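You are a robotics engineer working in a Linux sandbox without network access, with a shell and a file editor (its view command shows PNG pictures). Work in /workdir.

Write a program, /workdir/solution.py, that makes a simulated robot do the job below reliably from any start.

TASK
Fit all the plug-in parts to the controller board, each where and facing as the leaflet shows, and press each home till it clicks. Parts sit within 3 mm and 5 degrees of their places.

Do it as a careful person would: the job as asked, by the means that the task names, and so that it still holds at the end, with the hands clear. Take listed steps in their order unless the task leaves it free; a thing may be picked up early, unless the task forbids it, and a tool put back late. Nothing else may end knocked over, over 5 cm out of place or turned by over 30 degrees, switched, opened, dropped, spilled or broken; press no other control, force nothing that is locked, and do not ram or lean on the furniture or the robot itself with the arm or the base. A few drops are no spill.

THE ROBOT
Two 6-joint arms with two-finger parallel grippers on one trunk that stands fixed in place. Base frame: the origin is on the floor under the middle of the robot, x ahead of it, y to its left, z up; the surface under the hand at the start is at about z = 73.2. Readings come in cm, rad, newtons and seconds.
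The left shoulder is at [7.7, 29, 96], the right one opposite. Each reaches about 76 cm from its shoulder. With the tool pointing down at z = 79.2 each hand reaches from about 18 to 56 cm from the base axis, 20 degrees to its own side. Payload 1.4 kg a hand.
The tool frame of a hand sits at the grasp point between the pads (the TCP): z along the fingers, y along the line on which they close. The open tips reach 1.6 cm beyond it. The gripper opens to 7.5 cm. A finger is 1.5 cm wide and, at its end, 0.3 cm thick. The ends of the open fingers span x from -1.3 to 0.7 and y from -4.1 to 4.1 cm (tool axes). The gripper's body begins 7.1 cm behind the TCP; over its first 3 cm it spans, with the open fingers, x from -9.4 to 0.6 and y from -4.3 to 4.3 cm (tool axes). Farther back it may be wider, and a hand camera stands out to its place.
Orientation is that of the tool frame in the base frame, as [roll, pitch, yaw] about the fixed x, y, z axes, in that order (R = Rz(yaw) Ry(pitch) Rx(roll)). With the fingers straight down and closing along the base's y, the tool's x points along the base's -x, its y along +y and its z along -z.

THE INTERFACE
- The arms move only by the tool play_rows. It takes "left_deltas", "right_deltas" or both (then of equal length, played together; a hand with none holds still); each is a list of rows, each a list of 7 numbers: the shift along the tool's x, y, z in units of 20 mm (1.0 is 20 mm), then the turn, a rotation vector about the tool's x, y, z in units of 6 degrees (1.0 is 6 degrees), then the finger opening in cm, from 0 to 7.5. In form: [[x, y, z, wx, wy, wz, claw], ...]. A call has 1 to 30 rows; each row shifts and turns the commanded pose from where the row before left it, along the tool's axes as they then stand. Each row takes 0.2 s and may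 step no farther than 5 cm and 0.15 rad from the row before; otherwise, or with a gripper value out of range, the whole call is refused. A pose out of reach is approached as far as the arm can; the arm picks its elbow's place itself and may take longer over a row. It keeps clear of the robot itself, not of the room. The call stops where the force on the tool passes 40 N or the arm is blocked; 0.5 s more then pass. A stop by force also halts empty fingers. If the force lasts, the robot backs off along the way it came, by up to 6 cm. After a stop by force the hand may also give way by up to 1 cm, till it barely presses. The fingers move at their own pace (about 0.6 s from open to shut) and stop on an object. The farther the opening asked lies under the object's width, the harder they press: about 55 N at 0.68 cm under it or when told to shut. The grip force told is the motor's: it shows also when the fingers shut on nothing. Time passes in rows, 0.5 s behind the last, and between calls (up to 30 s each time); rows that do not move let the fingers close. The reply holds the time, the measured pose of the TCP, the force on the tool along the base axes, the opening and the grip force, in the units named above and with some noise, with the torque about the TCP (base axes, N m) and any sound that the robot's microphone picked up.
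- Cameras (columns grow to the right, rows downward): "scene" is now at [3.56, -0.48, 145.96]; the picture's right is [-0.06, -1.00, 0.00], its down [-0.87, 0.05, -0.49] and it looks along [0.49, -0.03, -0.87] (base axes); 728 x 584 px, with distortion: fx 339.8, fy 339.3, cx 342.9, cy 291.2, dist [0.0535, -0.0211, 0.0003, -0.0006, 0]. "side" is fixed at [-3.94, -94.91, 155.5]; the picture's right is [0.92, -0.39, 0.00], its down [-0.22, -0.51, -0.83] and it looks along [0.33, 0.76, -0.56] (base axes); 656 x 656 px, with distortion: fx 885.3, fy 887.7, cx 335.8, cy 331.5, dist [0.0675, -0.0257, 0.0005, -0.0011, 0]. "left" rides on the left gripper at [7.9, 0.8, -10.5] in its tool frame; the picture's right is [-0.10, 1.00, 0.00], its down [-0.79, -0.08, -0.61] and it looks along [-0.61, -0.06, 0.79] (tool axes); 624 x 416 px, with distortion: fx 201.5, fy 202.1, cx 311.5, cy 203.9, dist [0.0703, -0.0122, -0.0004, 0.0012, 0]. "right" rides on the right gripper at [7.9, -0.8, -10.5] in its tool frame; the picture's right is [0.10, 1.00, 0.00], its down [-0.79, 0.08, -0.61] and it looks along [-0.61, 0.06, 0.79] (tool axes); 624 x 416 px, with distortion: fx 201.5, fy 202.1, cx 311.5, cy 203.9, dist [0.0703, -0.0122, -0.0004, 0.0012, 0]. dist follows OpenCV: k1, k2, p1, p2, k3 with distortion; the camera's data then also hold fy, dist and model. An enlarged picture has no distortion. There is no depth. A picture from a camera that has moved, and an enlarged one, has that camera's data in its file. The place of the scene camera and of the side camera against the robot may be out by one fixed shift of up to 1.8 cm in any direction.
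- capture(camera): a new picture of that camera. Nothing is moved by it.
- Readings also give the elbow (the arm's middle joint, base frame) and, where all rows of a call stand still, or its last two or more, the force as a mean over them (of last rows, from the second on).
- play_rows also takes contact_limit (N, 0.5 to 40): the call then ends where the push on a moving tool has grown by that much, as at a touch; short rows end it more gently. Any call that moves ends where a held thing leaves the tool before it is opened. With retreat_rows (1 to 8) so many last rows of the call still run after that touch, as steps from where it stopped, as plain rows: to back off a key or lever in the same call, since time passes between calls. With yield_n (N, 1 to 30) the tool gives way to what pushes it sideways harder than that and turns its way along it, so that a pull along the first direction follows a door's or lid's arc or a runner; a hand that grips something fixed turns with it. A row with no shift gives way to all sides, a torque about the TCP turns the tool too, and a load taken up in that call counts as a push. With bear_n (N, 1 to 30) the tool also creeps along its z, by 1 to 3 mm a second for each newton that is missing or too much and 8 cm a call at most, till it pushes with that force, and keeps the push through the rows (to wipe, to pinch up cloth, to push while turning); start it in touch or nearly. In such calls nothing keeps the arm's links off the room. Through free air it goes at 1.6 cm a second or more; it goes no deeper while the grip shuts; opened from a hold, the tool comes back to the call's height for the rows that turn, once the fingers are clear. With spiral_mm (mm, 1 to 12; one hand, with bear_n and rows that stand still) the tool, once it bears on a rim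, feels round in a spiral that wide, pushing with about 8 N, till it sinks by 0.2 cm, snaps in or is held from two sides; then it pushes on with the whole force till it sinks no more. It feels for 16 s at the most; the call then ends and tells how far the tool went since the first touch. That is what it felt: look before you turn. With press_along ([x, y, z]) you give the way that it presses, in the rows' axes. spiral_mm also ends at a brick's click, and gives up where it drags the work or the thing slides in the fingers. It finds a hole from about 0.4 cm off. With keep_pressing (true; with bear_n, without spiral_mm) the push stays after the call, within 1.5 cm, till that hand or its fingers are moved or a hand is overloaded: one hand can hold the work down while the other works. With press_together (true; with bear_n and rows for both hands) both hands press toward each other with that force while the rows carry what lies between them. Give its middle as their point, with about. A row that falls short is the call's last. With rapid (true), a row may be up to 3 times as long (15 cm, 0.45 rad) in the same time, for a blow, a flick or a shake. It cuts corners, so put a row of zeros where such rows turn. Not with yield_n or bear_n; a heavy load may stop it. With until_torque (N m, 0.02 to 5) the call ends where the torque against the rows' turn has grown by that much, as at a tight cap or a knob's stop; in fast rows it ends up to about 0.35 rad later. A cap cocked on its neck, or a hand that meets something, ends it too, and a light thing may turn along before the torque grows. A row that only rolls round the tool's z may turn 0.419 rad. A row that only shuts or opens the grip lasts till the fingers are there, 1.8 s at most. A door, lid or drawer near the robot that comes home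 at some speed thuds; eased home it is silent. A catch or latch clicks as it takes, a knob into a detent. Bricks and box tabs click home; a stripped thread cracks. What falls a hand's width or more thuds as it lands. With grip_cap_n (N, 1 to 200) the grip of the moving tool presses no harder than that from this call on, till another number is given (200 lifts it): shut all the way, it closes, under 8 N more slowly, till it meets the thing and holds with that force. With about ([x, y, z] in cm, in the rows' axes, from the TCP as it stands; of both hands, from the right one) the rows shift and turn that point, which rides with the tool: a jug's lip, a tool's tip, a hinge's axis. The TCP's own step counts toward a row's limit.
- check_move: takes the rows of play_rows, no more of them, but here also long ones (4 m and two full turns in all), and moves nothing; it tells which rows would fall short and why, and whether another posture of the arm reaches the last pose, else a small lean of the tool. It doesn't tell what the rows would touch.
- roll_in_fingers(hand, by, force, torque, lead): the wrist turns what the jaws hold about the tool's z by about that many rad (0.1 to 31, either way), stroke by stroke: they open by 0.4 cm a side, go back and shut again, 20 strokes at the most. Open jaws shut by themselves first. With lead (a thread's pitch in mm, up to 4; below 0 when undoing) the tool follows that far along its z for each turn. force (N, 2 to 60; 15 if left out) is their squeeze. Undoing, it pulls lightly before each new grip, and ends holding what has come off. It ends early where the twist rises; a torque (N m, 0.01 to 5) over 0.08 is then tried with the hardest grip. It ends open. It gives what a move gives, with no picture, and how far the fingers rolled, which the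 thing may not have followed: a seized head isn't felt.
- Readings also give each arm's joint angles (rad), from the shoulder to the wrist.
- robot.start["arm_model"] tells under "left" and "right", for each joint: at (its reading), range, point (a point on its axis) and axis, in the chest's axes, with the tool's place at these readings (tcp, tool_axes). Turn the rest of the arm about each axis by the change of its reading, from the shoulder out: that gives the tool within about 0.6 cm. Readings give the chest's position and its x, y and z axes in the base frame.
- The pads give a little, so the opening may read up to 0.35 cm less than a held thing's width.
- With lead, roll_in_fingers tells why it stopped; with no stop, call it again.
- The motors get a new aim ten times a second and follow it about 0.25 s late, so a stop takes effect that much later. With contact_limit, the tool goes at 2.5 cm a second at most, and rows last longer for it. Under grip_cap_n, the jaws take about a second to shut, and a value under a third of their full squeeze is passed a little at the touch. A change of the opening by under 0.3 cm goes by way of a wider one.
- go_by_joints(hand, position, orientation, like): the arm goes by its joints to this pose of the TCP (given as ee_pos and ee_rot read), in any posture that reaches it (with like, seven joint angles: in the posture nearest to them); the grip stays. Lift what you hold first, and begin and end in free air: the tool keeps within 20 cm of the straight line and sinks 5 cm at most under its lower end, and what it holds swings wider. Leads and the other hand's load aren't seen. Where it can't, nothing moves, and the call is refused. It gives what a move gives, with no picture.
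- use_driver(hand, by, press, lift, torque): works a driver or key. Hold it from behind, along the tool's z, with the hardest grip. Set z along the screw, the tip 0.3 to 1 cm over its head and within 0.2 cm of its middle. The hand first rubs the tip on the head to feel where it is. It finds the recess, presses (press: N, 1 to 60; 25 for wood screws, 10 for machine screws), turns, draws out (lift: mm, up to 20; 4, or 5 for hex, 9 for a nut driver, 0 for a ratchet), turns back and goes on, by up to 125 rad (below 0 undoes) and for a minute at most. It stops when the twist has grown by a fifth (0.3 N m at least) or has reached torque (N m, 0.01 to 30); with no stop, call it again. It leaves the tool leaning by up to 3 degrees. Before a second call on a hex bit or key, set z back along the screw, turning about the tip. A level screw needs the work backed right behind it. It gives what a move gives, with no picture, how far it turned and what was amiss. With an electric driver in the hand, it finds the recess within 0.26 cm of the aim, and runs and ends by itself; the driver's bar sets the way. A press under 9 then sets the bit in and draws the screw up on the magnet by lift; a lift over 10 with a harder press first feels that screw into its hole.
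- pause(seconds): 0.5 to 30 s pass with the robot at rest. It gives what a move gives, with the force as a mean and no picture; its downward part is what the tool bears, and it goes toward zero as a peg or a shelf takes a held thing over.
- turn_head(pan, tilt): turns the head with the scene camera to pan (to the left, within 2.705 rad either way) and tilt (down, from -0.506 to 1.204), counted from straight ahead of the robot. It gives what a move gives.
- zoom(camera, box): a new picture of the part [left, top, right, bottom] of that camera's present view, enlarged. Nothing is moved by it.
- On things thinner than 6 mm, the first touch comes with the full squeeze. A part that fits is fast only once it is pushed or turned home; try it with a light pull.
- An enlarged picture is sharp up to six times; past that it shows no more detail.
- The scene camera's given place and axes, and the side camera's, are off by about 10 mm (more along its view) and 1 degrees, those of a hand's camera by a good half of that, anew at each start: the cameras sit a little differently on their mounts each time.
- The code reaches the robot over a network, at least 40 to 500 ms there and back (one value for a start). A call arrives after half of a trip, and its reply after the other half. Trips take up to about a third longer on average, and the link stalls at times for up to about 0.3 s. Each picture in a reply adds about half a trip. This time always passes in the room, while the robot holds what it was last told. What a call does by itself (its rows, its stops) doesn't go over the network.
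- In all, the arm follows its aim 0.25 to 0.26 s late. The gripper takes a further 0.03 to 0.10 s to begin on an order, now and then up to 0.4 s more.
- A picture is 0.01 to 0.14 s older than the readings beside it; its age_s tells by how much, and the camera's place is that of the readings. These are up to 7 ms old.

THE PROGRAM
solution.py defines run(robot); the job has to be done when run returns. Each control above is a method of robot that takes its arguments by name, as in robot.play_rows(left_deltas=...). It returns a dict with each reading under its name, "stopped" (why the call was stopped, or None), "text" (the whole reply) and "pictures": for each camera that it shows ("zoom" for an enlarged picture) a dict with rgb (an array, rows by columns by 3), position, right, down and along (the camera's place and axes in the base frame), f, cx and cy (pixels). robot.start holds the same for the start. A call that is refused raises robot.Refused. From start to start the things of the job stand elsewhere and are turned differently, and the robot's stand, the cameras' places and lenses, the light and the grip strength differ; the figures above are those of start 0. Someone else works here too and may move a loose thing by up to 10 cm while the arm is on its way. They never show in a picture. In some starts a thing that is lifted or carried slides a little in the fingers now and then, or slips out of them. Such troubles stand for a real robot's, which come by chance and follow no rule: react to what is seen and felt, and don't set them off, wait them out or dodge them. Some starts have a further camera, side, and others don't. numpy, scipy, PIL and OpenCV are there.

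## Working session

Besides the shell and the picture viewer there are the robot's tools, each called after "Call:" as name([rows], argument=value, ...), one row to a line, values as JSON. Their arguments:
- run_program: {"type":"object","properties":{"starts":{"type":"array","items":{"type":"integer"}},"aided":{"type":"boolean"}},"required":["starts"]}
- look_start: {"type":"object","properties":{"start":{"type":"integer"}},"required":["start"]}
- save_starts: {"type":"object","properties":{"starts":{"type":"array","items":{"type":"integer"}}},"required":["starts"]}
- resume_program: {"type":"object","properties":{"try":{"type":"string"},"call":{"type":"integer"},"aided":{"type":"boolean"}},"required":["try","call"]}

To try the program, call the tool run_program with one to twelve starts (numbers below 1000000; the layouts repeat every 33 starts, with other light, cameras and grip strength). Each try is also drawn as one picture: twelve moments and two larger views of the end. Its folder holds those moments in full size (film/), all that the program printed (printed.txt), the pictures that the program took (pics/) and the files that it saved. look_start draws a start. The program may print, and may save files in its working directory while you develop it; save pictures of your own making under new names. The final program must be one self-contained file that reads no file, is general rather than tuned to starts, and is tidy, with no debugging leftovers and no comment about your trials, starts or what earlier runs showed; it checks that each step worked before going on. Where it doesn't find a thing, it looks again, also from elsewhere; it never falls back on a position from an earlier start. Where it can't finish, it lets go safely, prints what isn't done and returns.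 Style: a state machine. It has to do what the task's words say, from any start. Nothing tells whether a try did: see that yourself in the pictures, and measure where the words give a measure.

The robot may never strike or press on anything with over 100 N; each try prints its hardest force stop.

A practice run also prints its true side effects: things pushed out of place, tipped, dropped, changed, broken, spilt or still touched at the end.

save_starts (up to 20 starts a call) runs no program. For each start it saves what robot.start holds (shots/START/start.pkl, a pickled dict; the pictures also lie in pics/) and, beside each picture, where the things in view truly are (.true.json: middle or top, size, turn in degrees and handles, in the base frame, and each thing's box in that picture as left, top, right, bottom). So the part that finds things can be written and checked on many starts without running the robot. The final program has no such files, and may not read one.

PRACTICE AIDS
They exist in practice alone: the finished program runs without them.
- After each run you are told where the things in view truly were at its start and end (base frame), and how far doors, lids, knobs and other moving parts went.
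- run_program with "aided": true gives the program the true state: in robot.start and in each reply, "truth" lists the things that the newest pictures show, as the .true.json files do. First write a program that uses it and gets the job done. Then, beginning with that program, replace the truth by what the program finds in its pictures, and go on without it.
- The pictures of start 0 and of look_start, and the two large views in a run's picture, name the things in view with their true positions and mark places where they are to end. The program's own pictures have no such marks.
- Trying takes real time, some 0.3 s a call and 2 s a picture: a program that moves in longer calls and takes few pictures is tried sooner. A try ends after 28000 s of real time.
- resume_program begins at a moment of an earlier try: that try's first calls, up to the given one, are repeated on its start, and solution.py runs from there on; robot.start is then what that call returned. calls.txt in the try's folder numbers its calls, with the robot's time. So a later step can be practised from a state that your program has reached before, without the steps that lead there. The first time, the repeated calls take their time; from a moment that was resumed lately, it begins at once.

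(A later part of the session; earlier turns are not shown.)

```bash
cd /workdir && cat src/plan.py
```

```text
from finder import *

# ---------------------------------------------------------------- grasps

BACK_OFF = 4.5


class Grasps:
    """Ways to hold a part: the tool's pose G in the part's frame, the middle of the pads' contact there,
    the width held, how poor the hold is, and a family number shared by those that are turned alike."""

    def __init__(self, G, contact, width, cost, family):
        self.G, self.contact, self.width, self.cost, self.family = G, contact, width, cost, family

    def __len__(self):
        return len(self.G)

    def __getitem__(self, index):
        return Grasps(*(a[index] for a in (self.G, self.contact, self.width, self.cost, self.family)))

    def at(self, G):
        """This single grasp with the tool at another pose."""
        return Grasps(G[None], self.contact, self.width, self.cost, self.family)


def placed_points(T, width, points):
    """The x, y and z of gripper points for each of several tool poses and openings."""
    T = T.astype(np.float32)
    spread = T[:, :3, 1:2] * np.asarray(width, np.float32).reshape(-1, 1, 1) / 2
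    return (np.concatenate([T[:, :3, :3], spread], 2) @ points.T + T[:, :3, 3:]).transpose(1, 0, 2)


def tip_places(low, high, axis, R):
    """Places of the TCP for gripping a box along an axis with the tool turned by R, more and less deep."""
    lead = max((k for k in range(3) if k != axis), key=lambda k: abs(R[k, 2]))
    side, way = 3 - axis - lead, np.sign(R[lead, 2])
    corner = max(way * (R[lead, 0] * x + R[lead, 2] * TIP) for x in FINGER[0][1:3])
    pad = R[side] @ (-0.2, 0, TIP - 0.3)
    near = (low if way > 0 else high)[lead]
    extent = high[lead] - low[lead]
    depths = np.unique(np.minimum((0.5, 0.72, 1.0, 1.35), extent - 0.08 if extent > 0.4 else 0.6))
    places = np.zeros((len(depths), 5, 3))
    places[..., axis] = (low[axis] + high[axis]) / 2
    places[..., lead] = near + way * (depths[:, None] - corner)
    places[..., side] = np.linspace(low[side] - 0.1, high[side] + 0.1, 5) - pad
    return places.reshape(-1, 3)


@functools.lru_cache(None)
def grasps_of(kind):
    pad = np.array([(x, 0, z) for z in np.arange(TIP - 0.04, -0.3, -0.08) for x in np.arange(*finger_section(z)[:2], 0.08)])
    found = []
    for spans, axes in kind.grips:
        low, high = np.array(spans[::2]), np.array(spans[1::2])
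        for axis, step, flip in itertools.product(axes, range(24), (-1, 1)):
            across = np.eye(3)[axis]
            R = tool_frame(rot(step * math.pi / 12 * across) @ (0, 0, -1), flip * across)
            for place in tip_places(low, high, axis, R):
                touching = pad @ R.T + place
                touching = touching[np.all((touching > low) & (touching < high), axis=1)]
                area = len(touching) * 0.08 ** 2
                if area > 0.17:
                    found.append((pose(R, place), touching.mean(0), high[axis] - low[axis], 0.25 / min(area, 1.6),
                                  48 * axis + 2 * step + (flip > 0)))
    grasps = Grasps(*map(np.array, zip(*found)))
    x, y, z = placed_points(grasps.G, grasps.width + 0.1, np.vstack([TIP_POINTS, BODY_POINTS]))
    clear = np.ones(len(grasps), bool)
    for (x0, y0, z0), (x1, y1, z1) in zip(kind.model.lo, kind.model.hi):
        if min(x1 - x0, y1 - y0) > 0.1:
            clear &= ~((x > x0) & (x < x1) & (y > y0) & (y < y1) & (z > z0) & (z < z1)).any(1)
    return grasps[clear]


def reach_costs(arm, T):
    """How awkward tool poses are for an arm, the way back from them included; infinite out of its reach."""
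    behind = T @ pose(None, (0, 0, -BACK_OFF))
    margin = np.minimum(*(joint_margin(arm.solve(P) - arm.errors[OFFSET]) for P in (T, behind)))
    return np.where(margin > 0.025, 0.05 / np.maximum(margin, 0.025), np.inf)


def clearance(relief, T, width, points, margin):
    """How high the lowest of some gripper points is above what lies within a margin of it, for each tool pose."""
    x, y, z = placed_points(T, width, points)
    return (z - relief.heights_at(x, y, margin)).min(1)


def opening_for(relief, T, width):
    """The widest opening around a part that there is room for."""
    for spare in (1.3, 1.0, 0.75):
        if clearance(relief, T[None], width + spare, TIP_POINTS, 0.3)[0] > -0.1:
            return min(width + spare, 7.5)
    return width + 0.5


# ---------------------------------------------------------------- passing a part from hand to hand

GIVER_SPARE, TAKER_SPARE = 0.6, 0.9
MEETING_TURNS = Rotation.random(4000, random_state=0).as_matrix()


def gripper_gaps(giver, taker, points):
    """For each pair of grasps: the gap between the giver's gripper and some points of the taker's."""
    T = (np.linalg.inv(giver.G)[:, None] @ taker.G).reshape(-1, 4, 4)
    held = np.repeat(giver.width, len(taker)).astype(np.float32)[:, None]
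    swept = points.copy()
    swept[:, 1] += np.where(np.abs(points[:, 1]) > 0, points[:, 3] * TAKER_SPARE / 2, 0)
    x, y, z = placed_points(T, np.tile(taker.width, len(giver)), swept)
    beside = np.abs(y) - held / 2
    beside -= np.clip(beside, 0, GIVER_SPARE / 2)
    gaps = [hull.gap(x, beside, z) for hull in FINGER_HULLS[1][:1 if points is TIP_POINTS else 3]]
    if points is not TIP_POINTS:
        gaps += [hull.gap(x, y, z) for hull in BODY_HULLS]
    return np.min([gap.min(1) for gap in gaps], axis=0).reshape(len(giver), len(taker))


def share_in_sight(model, watcher, holder):
    """How much of a part the camera of one grasp sees past the gripper of another."""
    V = inv(shifted(pose(tool_frame((-0.5, 0, 0.87), (0, 1, 0))), CAMERA_PLACE + (0, 0, -2))) @ inv(watcher.G[0])
    P = apply(V, (model.outline + model.centre) / 2)
    hulls = gripper_hulls(V @ holder.G[0], holder.width[0])
    return np.mean(np.min([hull.depths(place, P / P[:, 2:]) for hull, place in hulls], axis=0) > P[:, 2] - 1.5)


# ---------------------------------------------------------------- what to do next with a part

class Plan:
    """An arm, its grasp, and what it does with the part then: "fit", "put" or "pass" it, with the part at the pose T."""

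    def __init__(self, cost=np.inf, arm=None, grasp=None, action=None, T=None, taker=None, taken=None):
        self.cost, self.arm, self.grasp, self.action, self.T = cost, arm, grasp, action, T
        self.taker, self.taken = taker, taken


def cheapest(plans):
    return min(plans, key=lambda plan: plan.cost, default=Plan())


class Planner:
    """Finds the easiest way of bringing a part to one of its seats, or just out of the way if it isn't due."""

    PUTTING, PASSING = 2.0, 3.0

    def __init__(self, arms, bench, part, others, seats, due):
        self.arms, self.bench, self.part, self.seats, self.due = arms, bench, part, seats, due
        self.relief = bench.relief.with_things(others)
        self.seat_relief = self.relief if due else bench.relief
        self.grasps = grasps_of(part.kind)
        self.fitting = {arm: self.fit_costs(arm, self.grasps).min(0) for arm in arms}
        self.stages, self.rests, self.meetings = {}, {}, {}

    def costs(self, arm, grasps, T, relief=None):
        """How awkward each grasp is for an arm with the part at the pose T; infinite where it can't be had."""
        relief = relief or self.relief
        tools, costs = T @ grasps.G, np.full(len(grasps), np.inf)
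        k = np.flatnonzero((tools[:, 2, 2] < -0.55) & (np.abs(tools[:, 2, 1]) < 0.66))
        costs[k] = grasps.cost[k] + reach_costs(arm, tools[k])
        k = k[np.isfinite(costs[k])]
        k = k[clearance(relief, tools[k], grasps.width[k], BODY_POINTS, 0.8) > 0.4]
        tools, (x, y, z) = tools[k], placed_points(tools[k], grasps.width[k], TIP_POINTS)
        gaps = [(z - relief.heights_at(x, y, margin)).min(1) for margin in (0.1, 0.3, 0.6)]
        sight = CAMERA_PLACE - (0, 0, TIP)
        slant = np.arccos(np.clip(tools[:, 2, :3] @ sight / np.linalg.norm(sight), -1, 1))
        found = costs[k] + 0.8 * np.arccos(-np.maximum(tools[:, 2, 2], -1)) ** 2 + 1.2 * (slant - 0.82) ** 2
        found += np.where(gaps[0] > 0.03, 0, np.where(gaps[0] > -0.25, 4, np.inf)) + 1.2 * (gaps[1] < 0.03) + 0.3 * (gaps[2] < 0.03)
        found += 0.1 * np.linalg.norm((grasps.contact[k] - self.part.model.centre) @ T[:2, :3].T, axis=1)
        costs[:] = np.inf
        costs[k] = found
        return costs

    def fit_costs(self, arm, grasps):
        """The costs of pressing the part into each of its seats."""
        off_centre = np.linalg.norm(grasps.contact[:, :2] - self.part.kind.feet.mean(0)[:2], axis=1)
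        edge_on = (np.abs(grasps.G[:, 1, 1]) > 0.7) * (not self.part.kind.stands)
        extra = 0.4 * off_centre + 0.3 * edge_on + 1.0 * np.arccos(np.clip(-grasps.G[:, 2, 2], -1, 1)) ** 2
        return np.array([self.costs(arm, grasps, shifted(seat, (0, 0, -0.25)), self.seat_relief) + extra for seat in self.seats])

    def free_places(self, R):
        """Poses in which the part, tilted by R and turned about the upright, lies free on the table."""
        model, bench = self.part.model, self.bench
        free = cv2.distanceTransform((self.relief.heights < bench.table + 0.05).astype(np.uint8), cv2.DIST_L2, 3)
        free = Relief(free * Relief.CELL)
        middles = apply(bench.board.T, np.pad(grid((-30, -17), (31, 16), 2.0).reshape(-1, 2), ((0, 0), (0, 1))))
        middles = middles[middles[:, 0] > 19]
        middles[:, 2] = bench.table - ((model.corners - model.centre) @ R[2]).min()
        body = np.vstack([(model.outline - model.centre) * (share, 1, 1) for share in (0, 0.33, 0.67, 1)])
        places = []
        for yaw in np.arange(8) * math.pi / 4:
            turn = rz(yaw) @ R
            room = free.at(middles[:, None] + body @ turn.T).min(1)
            for arm in self.arms:
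                away = np.linalg.norm(middles[:, :2] - (31, 4 * SIDE[arm.hand]), axis=1)
                costs = np.where(room > 1.0, 2.0 / np.clip(room, 1, 5) + 0.03 * away, np.inf)
                costs += 0.2 * (middles[:, 1] * SIDE[arm.hand] < 0)
                for _ in range(2):
                    k = costs.argmin()
                    if np.isfinite(costs[k]):
                        places.append((costs[k], pose(turn, middles[k] - turn @ model.centre)))
                    costs = np.where(np.linalg.norm(middles - middles[k], axis=1) < 9, np.inf, costs)
        return places

    def stages_for(self, rest):
        """Free places for one way of resting, each with its grasps' costs and the cost of going on from there."""
        if rest not in self.stages:
            self.stages[rest] = []
            for cost, T in self.free_places(self.part.kind.rests[rest]):
                costs = {arm: self.costs(arm, self.grasps, T) for arm in self.arms}
                onward = 12.0
                for arm, other in (self.arms, self.arms[::-1]):
                    passing = costs[arm].min() + self.PASSING + 1 + min(self.fitting[other].min(), self.PUTTING + 4)
                    onward = min(onward, (costs[arm] + self.fitting[arm]).min(), passing if rest else np.inf)
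                self.stages[rest].append((T, costs, self.PUTTING + cost + onward))
        return self.stages[rest]

    def usable_rests(self, T):
        """The ways of resting to consider for a part that lay or lies at the pose T."""
        kind = self.part.kind
        nearest = int(np.argmax([rest[2] @ T[2, :3] for rest in kind.rests]))
        flattest = 1 + int(np.argmin([np.ptp(kind.model.corners @ rest[2]) for rest in kind.rests[1:]]))
        return {0, nearest} if kind.stands else {nearest or flattest, flattest}

    def put_costs(self, arm, grasps, rests):
        """For each grasp the least cost of putting the part down and going on, and the pose in which it does so."""
        stages = [stage for rest in rests for stage in self.stages_for(rest)]
        if not stages:
            return np.full(len(grasps), np.inf), [None] * len(grasps)
        costs = np.array([(known[arm] if grasps is self.grasps else self.costs(arm, grasps, T)) + onward
                          for T, known, onward in stages])
        return costs.min(0), [stages[k][0] for k in costs.argmin(0)]

    def meeting(self, giver, given, taker, taken):
        """The cost of the best pose of the part for passing it between two grasps, and that pose."""
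        key = giver.hand, given.family[0], taken.family[0]
        if key not in self.meetings:
            model, found = self.part.model, [(np.inf, None)]
            for middle in ((29, 0, 13), (36, 0, 13), (30, 0, 19), (38, 0, 19), (34, 0, 26)):
                T = np.tile(np.eye(4), (len(MEETING_TURNS), 1, 1))
                T[:, :3, :3] = MEETING_TURNS
                T[:, :3, 3] = middle - MEETING_TURNS @ model.centre + (0, 0, self.bench.table)
                A, B = T @ given.G[0], T @ taken.G[0]
                k = np.flatnonzero(((A - B)[:, 1] @ (*-WRIST_TO_TCP, 1)) * SIDE[giver.hand] > 13)
                costs = reach_costs(giver, A[k]) + reach_costs(taker, B[k]) + 0.03 * (middle[2] - 13)
                for i in np.argsort(costs)[:20]:
                    if clearance(self.relief, np.array([A[k[i]], B[k[i]]]), 5.0, BODY_POINTS, 2.0).min() > 2.5:
                        found.append((costs[i], T[k[i]]))
                        break
            self.meetings[key] = min(found, key=lambda f: f[0])
        return self.meetings[key]

    def passing(self, giver, grasps, before, taker, after, limit):
        """The best plan under a limit that passes the part on, given the costs before and after for each grasp."""
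        def families(grasps, costs):
            groups = [np.flatnonzero((grasps.family == f) & np.isfinite(costs)) for f in np.unique(grasps.family[np.isfinite(costs)])]
            return [(costs[k].min(), grasps[k], costs[k]) for k in groups]

        pairs = [(a[0] + b[0] + self.PASSING, a[1:], b[1:]) for a in families(grasps, before) for b in families(self.grasps, after)
                 if a[1].G[0, :3, 2] @ b[1].G[0, :3, 2] < 0.6]
        best = Plan(limit)
        for least, (given, cost_given), (taken, cost_taken) in sorted(pairs, key=lambda p: p[0])[:400]:
            if least + 0.7 > best.cost:
                break
            if gripper_gaps(given[:1], taken[:1], BODY_POINTS)[0, 0] < -0.8:
                continue
            gaps = gripper_gaps(given, taken, TIP_POINTS)
            costs = np.where(gaps > 0.03, 0.2 / (np.clip(gaps, 0, 0.5) + 0.05), np.inf) + cost_given[:, None] + cost_taken
            i, j = np.unravel_index(costs.argmin(), costs.shape)
            a, b, cost = given[[i]], taken[[j]], costs[i, j] + self.PASSING
            if cost + 0.3 > best.cost or gripper_gaps(a, b, BODY_POINTS)[0, 0] < 0.8:
                continue
            awkward, T = self.meeting(giver, a, taker, b)
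            cost += awkward + 3.0 * (1 - share_in_sight(self.part.model, b, a))
            if cost < best.cost:
                best = Plan(cost, giver, a, "pass", T, taker, b)
        return best if best.arm else Plan()

    def plan(self, starts, lay):
        """The best plan. starts holds arms, grasps and the costs of getting them; lay is how the part last lay."""
        plans = []
        for arm, grasps, before in starts if self.due else ():
            costs = self.fit_costs(arm, grasps) + before
            seat, k = np.unravel_index(costs.argmin(), costs.shape)
            plans.append(Plan(costs[seat, k], arm, grasps[[k]], "fit", self.seats[seat]))
        least = min(before.min() for _, _, before in starts) + min(costs.min() for costs in self.fitting.values())
        if cheapest(plans).cost < least + 3.0:
            return cheapest(plans)
        rests = self.usable_rests(lay)
        for arm, grasps, before in starts:
            costs, places = self.put_costs(arm, grasps, rests)
            k = np.argmin(costs + before)
            plans.append(Plan(costs[k] + before[k], arm, grasps[[k]], "put", places[k]))
        for arm, grasps, before in starts:
            taker = self.arms[arm is self.arms[0]]
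            after = self.put_costs(taker, self.grasps, rests)[0]
            after = np.minimum(after, self.fitting[taker]) if self.due else after
            plans.append(self.passing(arm, grasps, before, taker, after, cheapest(plans).cost))
        return cheapest(plans)

    def pick_up(self, bias=None):
        """The best plan from where the part lies; bias(arm, grasps) gives further costs."""
        T = self.part.T
        return self.plan([(arm, self.grasps, self.costs(arm, self.grasps, T) + (bias(arm, self.grasps) if bias else 0))
                          for arm in self.arms], T)

    def snatch(self):
        """The best plan that grips the part across whichever way there is room, to set it down in the open."""
        T, model = self.part.T, self.part.model
        corners, found = apply(T, model.corners), []
        height = max(corners[:, 2].min() + 0.08, corners[:, 2].max() - 1.2)
        for yaw, lean, aside in itertools.product(np.arange(24) * math.pi / 12, (0.0, 0.25, 0.5), (-0.6, -0.3, 0.0, 0.3, 0.6)):
            R = rz(yaw) @ ry(math.pi - lean)
            across = corners @ R[:, 1]
            tip = self.part.middle + aside * rz(yaw)[:, 0]
            tip += R[:, 1] * ((across.max() + across.min()) / 2 - tip @ R[:, 1])
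            tip[2] = height + 0.54 * math.sin(lean)
            if np.ptp(across) < 6.5:
                found.append((inv(T) @ pose(R, tip - R @ (-0.09, 0, TIP)), model.centre, np.ptp(across),
                              1.5 * abs(aside) + np.ptp(across) + lean, -1))
        plans, grasps = [], Grasps(*map(np.array, zip(*found)))
        for arm in self.arms:
            costs = self.costs(arm, grasps, T)
            grasp = grasps[[costs.argmin()]]
            plans += [Plan(costs.min() + cost + self.costs(arm, grasp, place)[0], arm, grasp, "drop", place)
                      for cost, place in self.free_places(T[:3, :3])]
        return cheapest(plans)

    def set_down(self, arm, grasp):
        """The best plan that sets a held part down, however it then lies."""
        plans = []
        for lean in (0.0, 0.4):
            for cost, place in self.free_places(ry(math.pi - lean) @ grasp.G[0, :3, :3].T):
                tool = place @ grasp.G
                place = shifted(place, (0, 0, max(0.1 - clearance(self.relief, tool, grasp.width, TIP_POINTS, 0.1)[0], 0)))
                plans.append(Plan(cost + self.costs(arm, grasp, place)[0], arm, grasp, "drop", place))
        return cheapest(plans)

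    def carry_on(self, arm, grasp, lay):
        """The best plan for the part in an arm's grasp."""
        return self.plan([(arm, grasp, np.zeros(1))], lay)


# ---------------------------------------------------------------- the way out for a part that is stuck in the board

class WayOut:
    """The easiest ways between the sockets to the board's edge, in the board's frame."""

    CELL, LOW, HIGH = 0.2, np.array([-14.0, -11.0]), np.array([14.0, 11.0])
    MOVES = [(i, j) for i in (-1, 0, 1) for j in (-1, 0, 1) if i or j]

    def __init__(self, relief, board, size):
        spots = grid(self.LOW, self.HIGH, self.CELL).transpose(1, 0, 2)
        heights = relief.at(apply(board, np.pad(spots, ((0, 0), (0, 0), (0, 1)))), 0.1) - board[2, 3]
        room = cv2.distanceTransform((heights < 0.2).astype(np.uint8), cv2.DIST_L2, 5) * self.CELL
        below = np.linalg.norm(spots[:, :, None] - STANDOFFS, axis=3).min(2)
        toll = 1 + 25 * np.maximum(1.35 - room, 0) ** 2 + 25 * np.maximum(1.8 - below, 0) ** 2
        self.costs = np.where((np.abs(spots) - BOARD.hi[0, :2]).max(2) > size + 0.6, 0.0, 1e6)
        for _ in range(150):
            for move in self.MOVES:
                self.costs = np.minimum(self.costs, np.roll(self.costs, move, (0, 1)) + toll * math.hypot(*move))

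    def heading(self, point):
        """The way to go from a point."""
        start = cell = np.clip(((point[:2] - self.LOW) / self.CELL).round().astype(int), 6, np.array(self.costs.shape) - 7)
        for _ in range(5):
            if self.costs[tuple(cell)] > 0:
                cell = cell + min(self.MOVES, key=lambda move: self.costs[tuple(cell + move)])
        return unit(np.append(cell - start + 0.01 * point[:2] / (9, 6), 0))
```

```bash
cd /workdir && cat src/job.py
```

```text
from moves import *

# ---------------------------------------------------------------- the job's states

class Job:
    """Each state does one step, checks it and gives the next state."""

    TRIES = 10

    def __init__(self, robot):
        self.robot = robot
        self.arms = [Arm(robot, hand) for hand in SIDE]
        self.loose = [Part(KINDS[name]) for _, name, _ in STEPS]
        self.fitted, self.given_up = {}, set()
        self.tries = [0] * len(STEPS)
        self.bench = self.calibration = self.board_model = self.head_view = None
        self.step = self.part = self.due = self.planner = self.plan = self.hold = self.seen = None

    def run(self):
        state = self.begin
        while state is not None:
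            try:
                state = state()
            except Trouble as trouble:
                print("Trying again:", trouble)
                state = self.recover

    # ------------------------------------------------------------ helpers

    def other(self, arm):
        return self.arms[arm is self.arms[0]]

    def others(self, part):
        return [p for p in self.loose + list(self.fitted.values()) if p is not part and p.T is not None]

    def seats(self, step):
        seat = self.bench.board.T @ pose(None, STEPS[step][2])
        return [seat, seat @ pose(rz(math.pi))][:1 + KINDS[STEPS[step][1]].reversible]

    def step_of(self, part):
        """The first open step for a part's kind."""
        return next(k for k, step in enumerate(STEPS) if step[1] == part.kind.name and k not in self.fitted)

    def planner_for(self, part, due, without=None):
        others = [p for p in self.others(part) if p is not without]
        return Planner(self.arms, self.bench, part, others, self.seats(self.step_of(part)), due)

    def travel(self, arm, goal, **options):
        held = self.hold if self.hold is not None and self.hold.arm is arm else None
        relief = self.bench.relief.with_things(self.others(self.hold and self.hold.part))
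        if held:
            options["load"] = held.load
        travel(arm, self.other(arm), relief, self.bench.table, goal, pace=1.2 if held else 1.8, **options)

    def park(self, arm):
        if np.abs(arm.joints - PARK).max() > 0.2:
            self.travel(arm, forward(arm.hand, PARK), rest=0)

    def over_board(self, part, margin):
        P = apply(inv(self.bench.board.T) @ part.T, part.model.points(*part.model.edge_points(0.5)[:2]))
        return bool(np.all(np.abs(P[:, :2]) < BOARD.hi[0, :2] + margin, axis=1).any())

    def stuck(self, part):
        """Whether a part reaches both over and under the board."""
        heights = apply(part.T, part.model.corners)[:, 2] - self.bench.board.T[2, 3]
        return self.over_board(part, 0.1) and heights.min() < -0.5 and heights.max() > 0

    def rested(self, part, T):
        """A pose as a hand sees it, brought to the height of what the part lies on."""
        corners = apply(T, part.model.corners)
        gap = (corners[:, 2] - self.bench.relief.at(corners)).min()
        return shifted(T, -UP * gap) if abs(gap) < 0.55 else T

    def survey(self):
        """Take the head camera's enlarged picture of the bench and find the board in it."""
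        for pan, tilt in ((0.0, 1.05), (0.0, 0.95), (0.25, 1.1), (-0.25, 1.1)):
            self.robot.turn_head(pan=pan, tilt=tilt)
            lens, tiles = self.robot.start["pictures"]["scene"], []
            half = np.array(lens["rgb"].shape[1::-1]) / SURVEY_F / 2
            for middle in itertools.product((-0.6, -0.19, 0.22, 0.63), (-0.135, 0.2)):
                frame = np.concatenate([middle - half, middle + half]) * lens["f"] + [lens["cx"], lens["cy"]] * 2
                tiles.append(Picture.of(self.robot.zoom(camera="scene", box=frame.round().astype(int).tolist())["pictures"]["zoom"]))
            picture = stitch(tiles)
            board = find_board(picture) if self.head_view is None else self.board_again(picture)
            if board.support > 0.4:
                if self.head_view is None:
                    self.gains = white_gains(picture, board.T)
                picture.balance(self.gains)
                self.head_view = picture, board.T
                return True
        return False

    def board_again(self, picture):
        earlier, C = self.head_view
        return find_near(self.board_model, picture, inv(picture.T) @ earlier.T @ C, 12, prior=information(0.01, 0.5), pixels=4.0)

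    # ------------------------------------------------------------ getting ready

    def begin(self):
        for arm in self.arms:
            arm.jump(PARK)
        if not self.survey():
            print("The board is not to be seen.")
            return self.finish
        picture, C = self.head_view
        T = picture.T @ C
        board = pose(rz(math.atan2(T[1, 0], T[0, 0])), (*T[:2, 3], TABLE_GUESS + BOARD_HEIGHT))
        self.bench, self.board_model = Bench(picture, board @ inv(C), board), BOARD
        self.calibration = Calibration(self.arms, board)
        return self.calibrate

    def calibrate(self):
        """Learn each arm's errors from views of the board."""
        for arm in self.arms:
            good, gains = 0, []
            for k, view in enumerate(views_of(arm, self.bench.relief, self.bench.board.T[:3, 3], 27)):
                self.travel(arm, view, rest=2)
                picture = arm.look(None, 2.4)
                if k == 0:
                    arm.find_fingers([picture])
                    arm.add_fingers(picture)
                turns = (0,) if good > 1 else (0, -0.06, 0.06, -0.12, 0.12)
                got = find_near(BOARD, picture, inv(arm.camera()) @ self.calibration.board, 30 if good > 1 else 90, turns)
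                if got.support > 0.5:
                    self.calibration.add(arm, picture, got)
                    gains.append(white_gains(picture, got.T))
                    good += 1
                if good == 4:
                    break
            arm.gains = np.median([g for g in gains if g is not None] or [1.0], axis=0)
            self.park(arm)
        self.calibration.fix_board()
        picture, C = self.head_view
        self.bench = Bench(picture, self.calibration.board @ inv(C), self.calibration.board)
        return self.find_parts

    def look_around(self):
        for arm in self.arms:
            self.park(arm)
        self.survey()
        return self.find_parts

    def find_parts(self):
        """Keep the loose parts that still lie where they were, and search for the others."""
        picture, C = self.head_view
        sweep = Sweep(picture, self.bench.board.T @ inv(C), self.bench, list(self.fitted.values()), 85.0)
        for part in self.loose:
            if part.T is not None and not sweep.confirm(part):
                part.T = None
        sweep.find([part for part in self.loose if part.T is None])
        return self.choose

    def search(self):
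        """Look over the bench from close by for a part that the head's camera hasn't found."""
        self.tries[self.step] += 2
        part = next(p for p in self.loose if p.kind.name == STEPS[self.step][1])
        board, table = self.bench.board.T, self.bench.table
        places = [np.array([x, y, table]) for x, y in grid((26, board[1, 3] - 40), (63, board[1, 3] + 41), 18).reshape(-1, 2)]
        last = part.ghosts[-1] if part.ghosts else self.bench.foams[0].middle if self.bench.foams else board[:3, 3]
        while places:
            place = places.pop(int(np.argmin([np.linalg.norm(p - last) for p in places])))
            arm = self.arms[int(place[1] < 0)]
            for view in views_of(arm, self.bench.relief, place, 24)[:1]:
                self.park(self.other(arm))
                self.travel(arm, view, claw=7.5, rest=2)
                sweep = Sweep(arm.look(place, 2.4), arm.camera(), self.bench, self.others(part), 26.0)
                if not sweep.find([part]) and part.score > Sweep.SURE:
                    return self.choose
                part.T = None
        part.ghosts = part.ghosts[-1:]
        return self.look_around

    # ------------------------------------------------------------ choosing

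    def choose(self):
        """First clear the board of loose parts, then take the leaflet's next step."""
        open_steps = [k for k in range(len(STEPS)) if k not in self.fitted and k not in self.given_up]
        if not open_steps:
            return self.finish
        self.step = open_steps[0]
        name, kind, _ = STEPS[self.step]
        if self.tries[self.step] >= self.TRIES:
            self.given_up.add(self.step)
            return self.choose
        placed = [part for part in self.loose if part.T is not None]
        in_the_way = [part for part in placed if self.over_board(part, 0.5) and part.moves < 6]
        if in_the_way:
            self.part, self.due = max(in_the_way, key=lambda p: p.middle[2] - 9 * self.stuck(p) - 3 * p.moves), False
            self.part.moves += 1
            return self.approach
        parts = [part for part in placed if part.kind.name == kind]
        if not parts:
            return self.search
        self.part, self.due = min(parts, key=lambda p: self.planner_for(p, True).pick_up().cost), True
        return self.approach

    def plan_pick(self):
        """The plan for the chosen part; if it can't be had, one for the part that is in its way."""
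        def walkable(arm, grasps):
            tools = self.part.T @ grasps.G
            off_centre = np.linalg.norm(apply(self.part.T, grasps.contact)[:, :2] - self.part.middle[:2], axis=1)
            return 8 * (1 + tools[:, 2, 2]) + 2 * off_centre + 2 * grasps.cost + 3 * (np.abs(arm.solve(tools)[:, 5]) > 1.6)

        self.planner = self.planner_for(self.part, self.due)
        plan = self.planner.pick_up(walkable if self.stuck(self.part) else None)
        if plan.cost < np.inf:
            return plan
        near = [p for p in self.others(self.part) if p in self.loose and p.moves < 6]
        for blocker in sorted(near, key=lambda p: np.linalg.norm(p.middle - self.part.middle) - p.model.radius):
            if self.planner_for(self.part, self.due, blocker).pick_up().cost < np.inf:
                planner = self.planner_for(blocker, False)
                plan = planner.pick_up()
                if plan.cost < np.inf:
                    self.part, self.due, self.planner = blocker, False, planner
                    blocker.moves += 1
                    return plan
        return self.planner.snatch()

    # ------------------------------------------------------------ picking up

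    def approach(self):
        """Bring a hand before the part and look at it from there, till the grasp suits what is seen."""
        self.plan = self.plan_pick()
        for _ in range(4):
            if self.plan.cost == np.inf:
                raise Trouble("no way to pick up the " + self.part.kind.name)
            part, arm, grasp = self.part, self.plan.arm, self.plan.grasp
            self.park(self.other(arm))
            tool = part.T @ grasp.G[0]
            self.travel(arm, back(tool, BACK_OFF), claw=min(grasp.width[0] + 1.3, 7.5), rest=2)
            self.seen = locate(arm, part, self.bench, self.others(part))
            if self.seen is None:
                part.ghosts.append(part.middle)
                part.T = None
                raise Trouble("the %s isn't where it was" % part.kind.name)
            part.T, part.ghosts = self.rested(part, self.seen), []
            self.plan = self.plan_pick()
            if self.part is part and self.plan.arm is arm:
                better = part.T @ self.plan.grasp.G[0]
                if angle_between(better, tool) < 0.65 and np.linalg.norm(better[:3, 3] - tool[:3, 3]) < 4:
                    return self.grasp
                if self.plan.action != "drop" and grasp.family[0] >= 0 and angle_between(part.T @ grasp.G[0], tool) < 0.3:
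                    self.plan = self.planner.plan([(arm, grasp, self.planner.costs(arm, grasp, part.T))], part.T)
                    if self.plan.cost < np.inf:
                        return self.grasp
                    self.plan = self.plan_pick()
        raise Trouble("no steady view of the " + self.part.kind.name)

    def grasp(self):
        part, arm, grasp, relief = self.part, self.plan.arm, self.plan.grasp, self.planner.relief
        planned, tool = part.T @ grasp.G[0], self.seen @ grasp.G[0]
        claw = opening_for(relief, planned, grasp.width[0])
        depth = TIP - apply(inv(grasp.G[0]), grasp.contact[0])[2]
        arm.reach(back(tool, 2 * depth + 0.6), 0.12 if claw < grasp.width[0] + 0.9 else 0.3, claw=claw)
        floor = clearance(relief, planned[None], claw, TIP_POINTS, 0.0)[0]
        touch_floor = floor < 0.16 and depth < 0.25
        arm.reach(shifted(tool, -UP * 0.3 * touch_floor), 0.6 if touch_floor else 0.15, pace=0.5)
        arm.grip(0.0, 4)
        if arm.width < min(grasp.width[0] - 0.6, 0.7):
            raise Trouble("the fingers missed the " + part.kind.name)
        self.hold = Hold(arm, part, grasp, self.seen)
        return self.loosen if self.stuck(part) else self.lift

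    def lift(self):
        arm = self.hold.arm
        start = arm.tool
        if self.plan.action == "drop" and self.over_board(self.part, 0.3) and self.part.middle[2] < self.bench.board.T[2, 3]:
            board = self.bench.board.T
            beyond = apply(inv(board), self.part.middle)[:2]
            k = int(np.argmax(np.abs(beyond) - BOARD.hi[0, :2]))
            arm.reach(shifted(start, 1.2 * np.sign(beyond[k]) * board[:3, k] + 0.3 * UP), pace=0.4)
        arm.reach(shifted(arm.tool, 3.5 * UP), pace=0.6)
        if arm.tool[2, 3] < start[2, 3] + 1.2:
            if self.over_board(self.part, 0.5):
                return self.loosen
            raise Trouble("the %s doesn't come up" % self.part.kind.name)
        return self.put_down if self.plan.action == "drop" else self.inspect

    def loosen(self):
        """Walk a part that is stuck in the board out over its edge, twisting it to and fro under a push."""
        arm, board = self.hold.arm, self.bench.board.T
        way = WayOut(self.planner.relief, board, np.linalg.norm(self.part.model.high[:2]))
        tool, contact = arm.tool, apply(inv(self.hold.G), self.hold.grasp.contact[0])
        start = apply(tool, contact)
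        for stroke in range(70):
            here = apply(arm.tool, contact)
            if here[2] > start[2] + 0.7:
                arm.reach(shifted(arm.tool, 2.5 * UP), pace=0.6)
                return self.inspect
            if arm.width < 0.6 * self.hold.width:
                break
            twisted = turned(tool, UP * 0.33 * (-1) ** stroke, start)
            q = arm.solve(shifted(twisted, (*(here - start)[:2], 0)))
            heading = board[:3, :3] @ way.heading(apply(inv(board), here))
            near_edge = (np.abs(apply(inv(board), here)[:2]) - BOARD.hi[0, :2]).max() > 0
            arm.push(q, here, 7 * heading + 8 * UP if near_edge else 12 * heading)
        self.part.T = self.hold.T
        self.hold = None
        raise Trouble("the %s is still stuck" % self.part.kind.name)

    def inspect(self):
        """See how the part lies in the fingers, and decide what to do with it."""
        hold = self.hold
        if not hold.see(hold.arm.look(apply(hold.T, self.part.model.centre), zoom_for(self.part.model, 15))):
            raise Trouble("the %s isn't in the fingers as it should be" % self.part.kind.name)
        self.plan = self.planner.carry_on(hold.arm, hold.grasp.at(hold.G), hold.lay)
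        if self.plan.cost == np.inf:
            raise Trouble("no way on with the " + self.part.kind.name)
        return {"fit": self.align, "put": self.put_down, "pass": self.pass_over}[self.plan.action]

    # ------------------------------------------------------------ putting down and passing on

    def put_down(self):
        hold, arm = self.hold, self.hold.arm
        tool = self.plan.T @ hold.G
        self.travel(arm, shifted(tool, 2 * UP))
        arm.reach(shifted(tool, -0.3 * UP), pace=0.35)
        self.part.T = self.rested(self.part, hold.T)
        self.let_go(arm, opening_for(self.planner.relief, tool, hold.width + 0.1))
        self.tries[self.step] += 0.5 * self.due
        return self.choose

    def let_go(self, arm, claw):
        arm.play([arm.aim] * 4, np.linspace(arm.width + 0.35, claw, 4))
        self.hold = None
        arm.reach(back(arm.tool, 1.5), pace=0.4, rest=0)
        arm.reach(back(arm.tool, BACK_OFF - 1.5))

    def pass_over(self):
        hold, giver, taker, taken, model = self.hold, self.plan.arm, self.plan.taker, self.plan.taken, self.part.model
        self.travel(giver, self.plan.T @ hold.G)
        if not hold.see(giver.look(apply(hold.T, model.centre), zoom_for(model, 15))):
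            raise Trouble("the %s has slipped" % self.part.kind.name)
        T = hold.T
        self.travel(taker, back(T @ taken.G[0], BACK_OFF), claw=min(taken.width[0] + TAKER_SPARE, 7.5), rest=2)
        depth = TIP - apply(inv(taken.G[0]), taken.contact[0])[2]
        for reach, distance in ((1.2, 2 * depth + 0.7), (0.4, 0.0)):
            picture = taker.look(apply(T, model.centre), zoom_for(model, 17))
            V, fingers = inv(taker.camera()), picture.blockers
            picture.blockers = fingers + gripper_hulls(V @ T @ hold.G, giver.width)
            C = best_shift(model, picture, V @ T, reach * picture.f / 17)
            picture.blockers = fingers + gripper_hulls(C @ hold.G, giver.width)
            got = fit(model, [(picture, np.eye(4))], C, (7, 4, 3, 2, 2), (C, information(0.02, 0.25)))
            if got.support < 0.33:
                raise Trouble("the other hand doesn't see the " + self.part.kind.name)
            T = taker.camera() @ got.T
            taker.reach(back(T @ taken.G[0], distance), 0.12, pace=0.5)
        taker.grip(0.0, 4)
        if taker.width < taken.width[0] - 0.6:
            raise Trouble("the other hand missed the " + self.part.kind.name)
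        passed = Hold(taker, self.part, taken, T)
        passed.lay = hold.lay
        self.let_go(giver, hold.width + GIVER_SPARE + 0.1)
        self.hold = passed
        self.park(giver)
        return self.inspect

    # ------------------------------------------------------------ fitting

    def sight(self, reach):
        """Look at the held part and the board together, and note the pose of the part's seat as this arm sees it."""
        hold, arm, model = self.hold, self.hold.arm, self.part.model
        picture = arm.look((apply(hold.T, model.centre) + 2 * self.plan.T[:3, 3]) / 3, zoom_for(model, 16))
        if not hold.see(picture):
            raise Trouble("the %s has slipped" % self.part.kind.name)
        C = inv(arm.camera()) @ self.seen @ inv(self.plan.T) @ self.bench.board.T
        got = board_in(self.board_model, picture, C, apply(inv(self.bench.board.T), self.plan.T[:3, 3]), reach)
        if got.support < 0.3:
            raise Trouble("the board is hidden")
        self.seen = arm.camera() @ got.T @ inv(self.bench.board.T) @ self.plan.T

    def align(self):
        """Set the pins lightly on the socket, again and again till the picture shows them in its mouth."""
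        hold, arm, kind = self.hold, self.hold.arm, self.part.kind
        self.seen = self.plan.T
        self.travel(arm, self.seen @ pose(None, UP * (kind.depth + 1.2)) @ hold.G, rest=2)
        self.sight(0.8)
        for attempt in range(12):
            rim = self.seen @ pose(None, UP * kind.depth)
            arm.reach(shifted(rim, 0.5 * UP) @ hold.G, 0.35, pace=0.5)
            self.q = land(hold, rim)
            arm.push(self.q, hold.T[:3, 3], -7 * UP)
            self.sight(0.4)
            hold.rests_at(self.seen[2, 3] + kind.depth - 0.04)
            misses = np.abs(apply(inv(self.seen) @ hold.T, kind.feet) - kind.feet)[:, :2].max(0)
            if (misses < 0.1).all():
                return self.press
            arm.reach(shifted(arm.tool, 1.0 * UP), pace=0.6, rest=0)
        raise Trouble("the %s doesn't find its socket" % kind.name)

    def press(self):
        hold, arm = self.hold, self.hold.arm
        clicked = False
        for force in (14, 19, 24, 29, 34):
            clicked = "snap" in arm.push(self.q, hold.T[:3, 3], -force * UP)
            if clicked or arm.reply["stopped"]:
                break
        self.sight(0.4)
        arm.push(arm.joints if arm.reply["stopped"] else arm.solve(self.seen @ hold.G), hold.T[:3, 3], -1 * UP, 1)
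        if not clicked:
            arm.reach(shifted(arm.tool, 2.0 * UP), pace=0.6)
            self.tries[self.step] += 2
            if self.tries[self.step] >= self.TRIES:
                raise Trouble("the %s doesn't click" % self.part.kind.name)
            return self.align
        self.let_go(arm, opening_for(self.planner.relief, self.plan.T @ hold.G, hold.width + 0.1))
        return self.verify

    def verify(self):
        """See that the part stays home with the fingers off it."""
        part, arm = self.part, self.plan.arm
        picture = arm.look(self.plan.T[:3, 3], zoom_for(part.model, 19))
        C = inv(arm.camera()) @ self.seen
        got = find_near(part.model, picture, C, 12, prior=information(0.03, 0.15))
        picture.blockers.append((part.model, got.T))
        place = apply(inv(self.bench.board.T), self.plan.T[:3, 3])
        board = board_in(self.board_model, picture, C @ inv(self.plan.T) @ self.bench.board.T, place, 0.3)
        off = inv(self.plan.T) @ self.bench.board.T @ inv(board.T) @ got.T
        part.T = self.plan.T @ off
        if got.support < 0.33 or np.linalg.norm(off[:3, 3]) > 0.4 or angle_between(off, np.eye(4)) > 0.1:
            raise Trouble("the %s isn't home" % part.kind.name)
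        part.T = self.plan.T
        self.loose.remove(part)
        self.fitted[self.step] = part
        self.board_model = board_with([STEPS[k] for k in self.fitted])
        print("Fitted the %s (%s)." % (part.kind.name, STEPS[self.step][0]))
        return self.choose

    # ------------------------------------------------------------ trouble, and the end

    def recover(self):
        """Set down what is held, get the hands clear and look afresh."""
        self.tries[self.step] += 1
        if self.hold is not None:
            hold, arm = self.hold, self.hold.arm
            self.park(self.other(arm))
            arm.reach(shifted(arm.tool, 2.5 * UP))
            self.part.T = None
            self.plan = self.planner.set_down(arm, hold.grasp.at(hold.G))
            if self.plan.cost < np.inf:
                self.put_down()
            else:
                self.let_go(arm, min(hold.width + 1.5, 7.5))
        for arm in self.arms:
            if arm.tool[2, 3] < self.bench.table + 5.5:
                arm.grip(min(max(arm.claw, arm.width + 0.7), 7.5))
                arm.reach(back(arm.tool, 3.0), pace=0.6)
        return self.look_around

    def finish(self):
        if self.bench is not None:
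            for arm in self.arms:
                self.park(arm)
        for k, (name, kind, _) in enumerate(STEPS):
            if k not in self.fitted:
                print("Not done: the %s (%s)." % (kind, name))


def run(robot):
    Job(robot).run()
```

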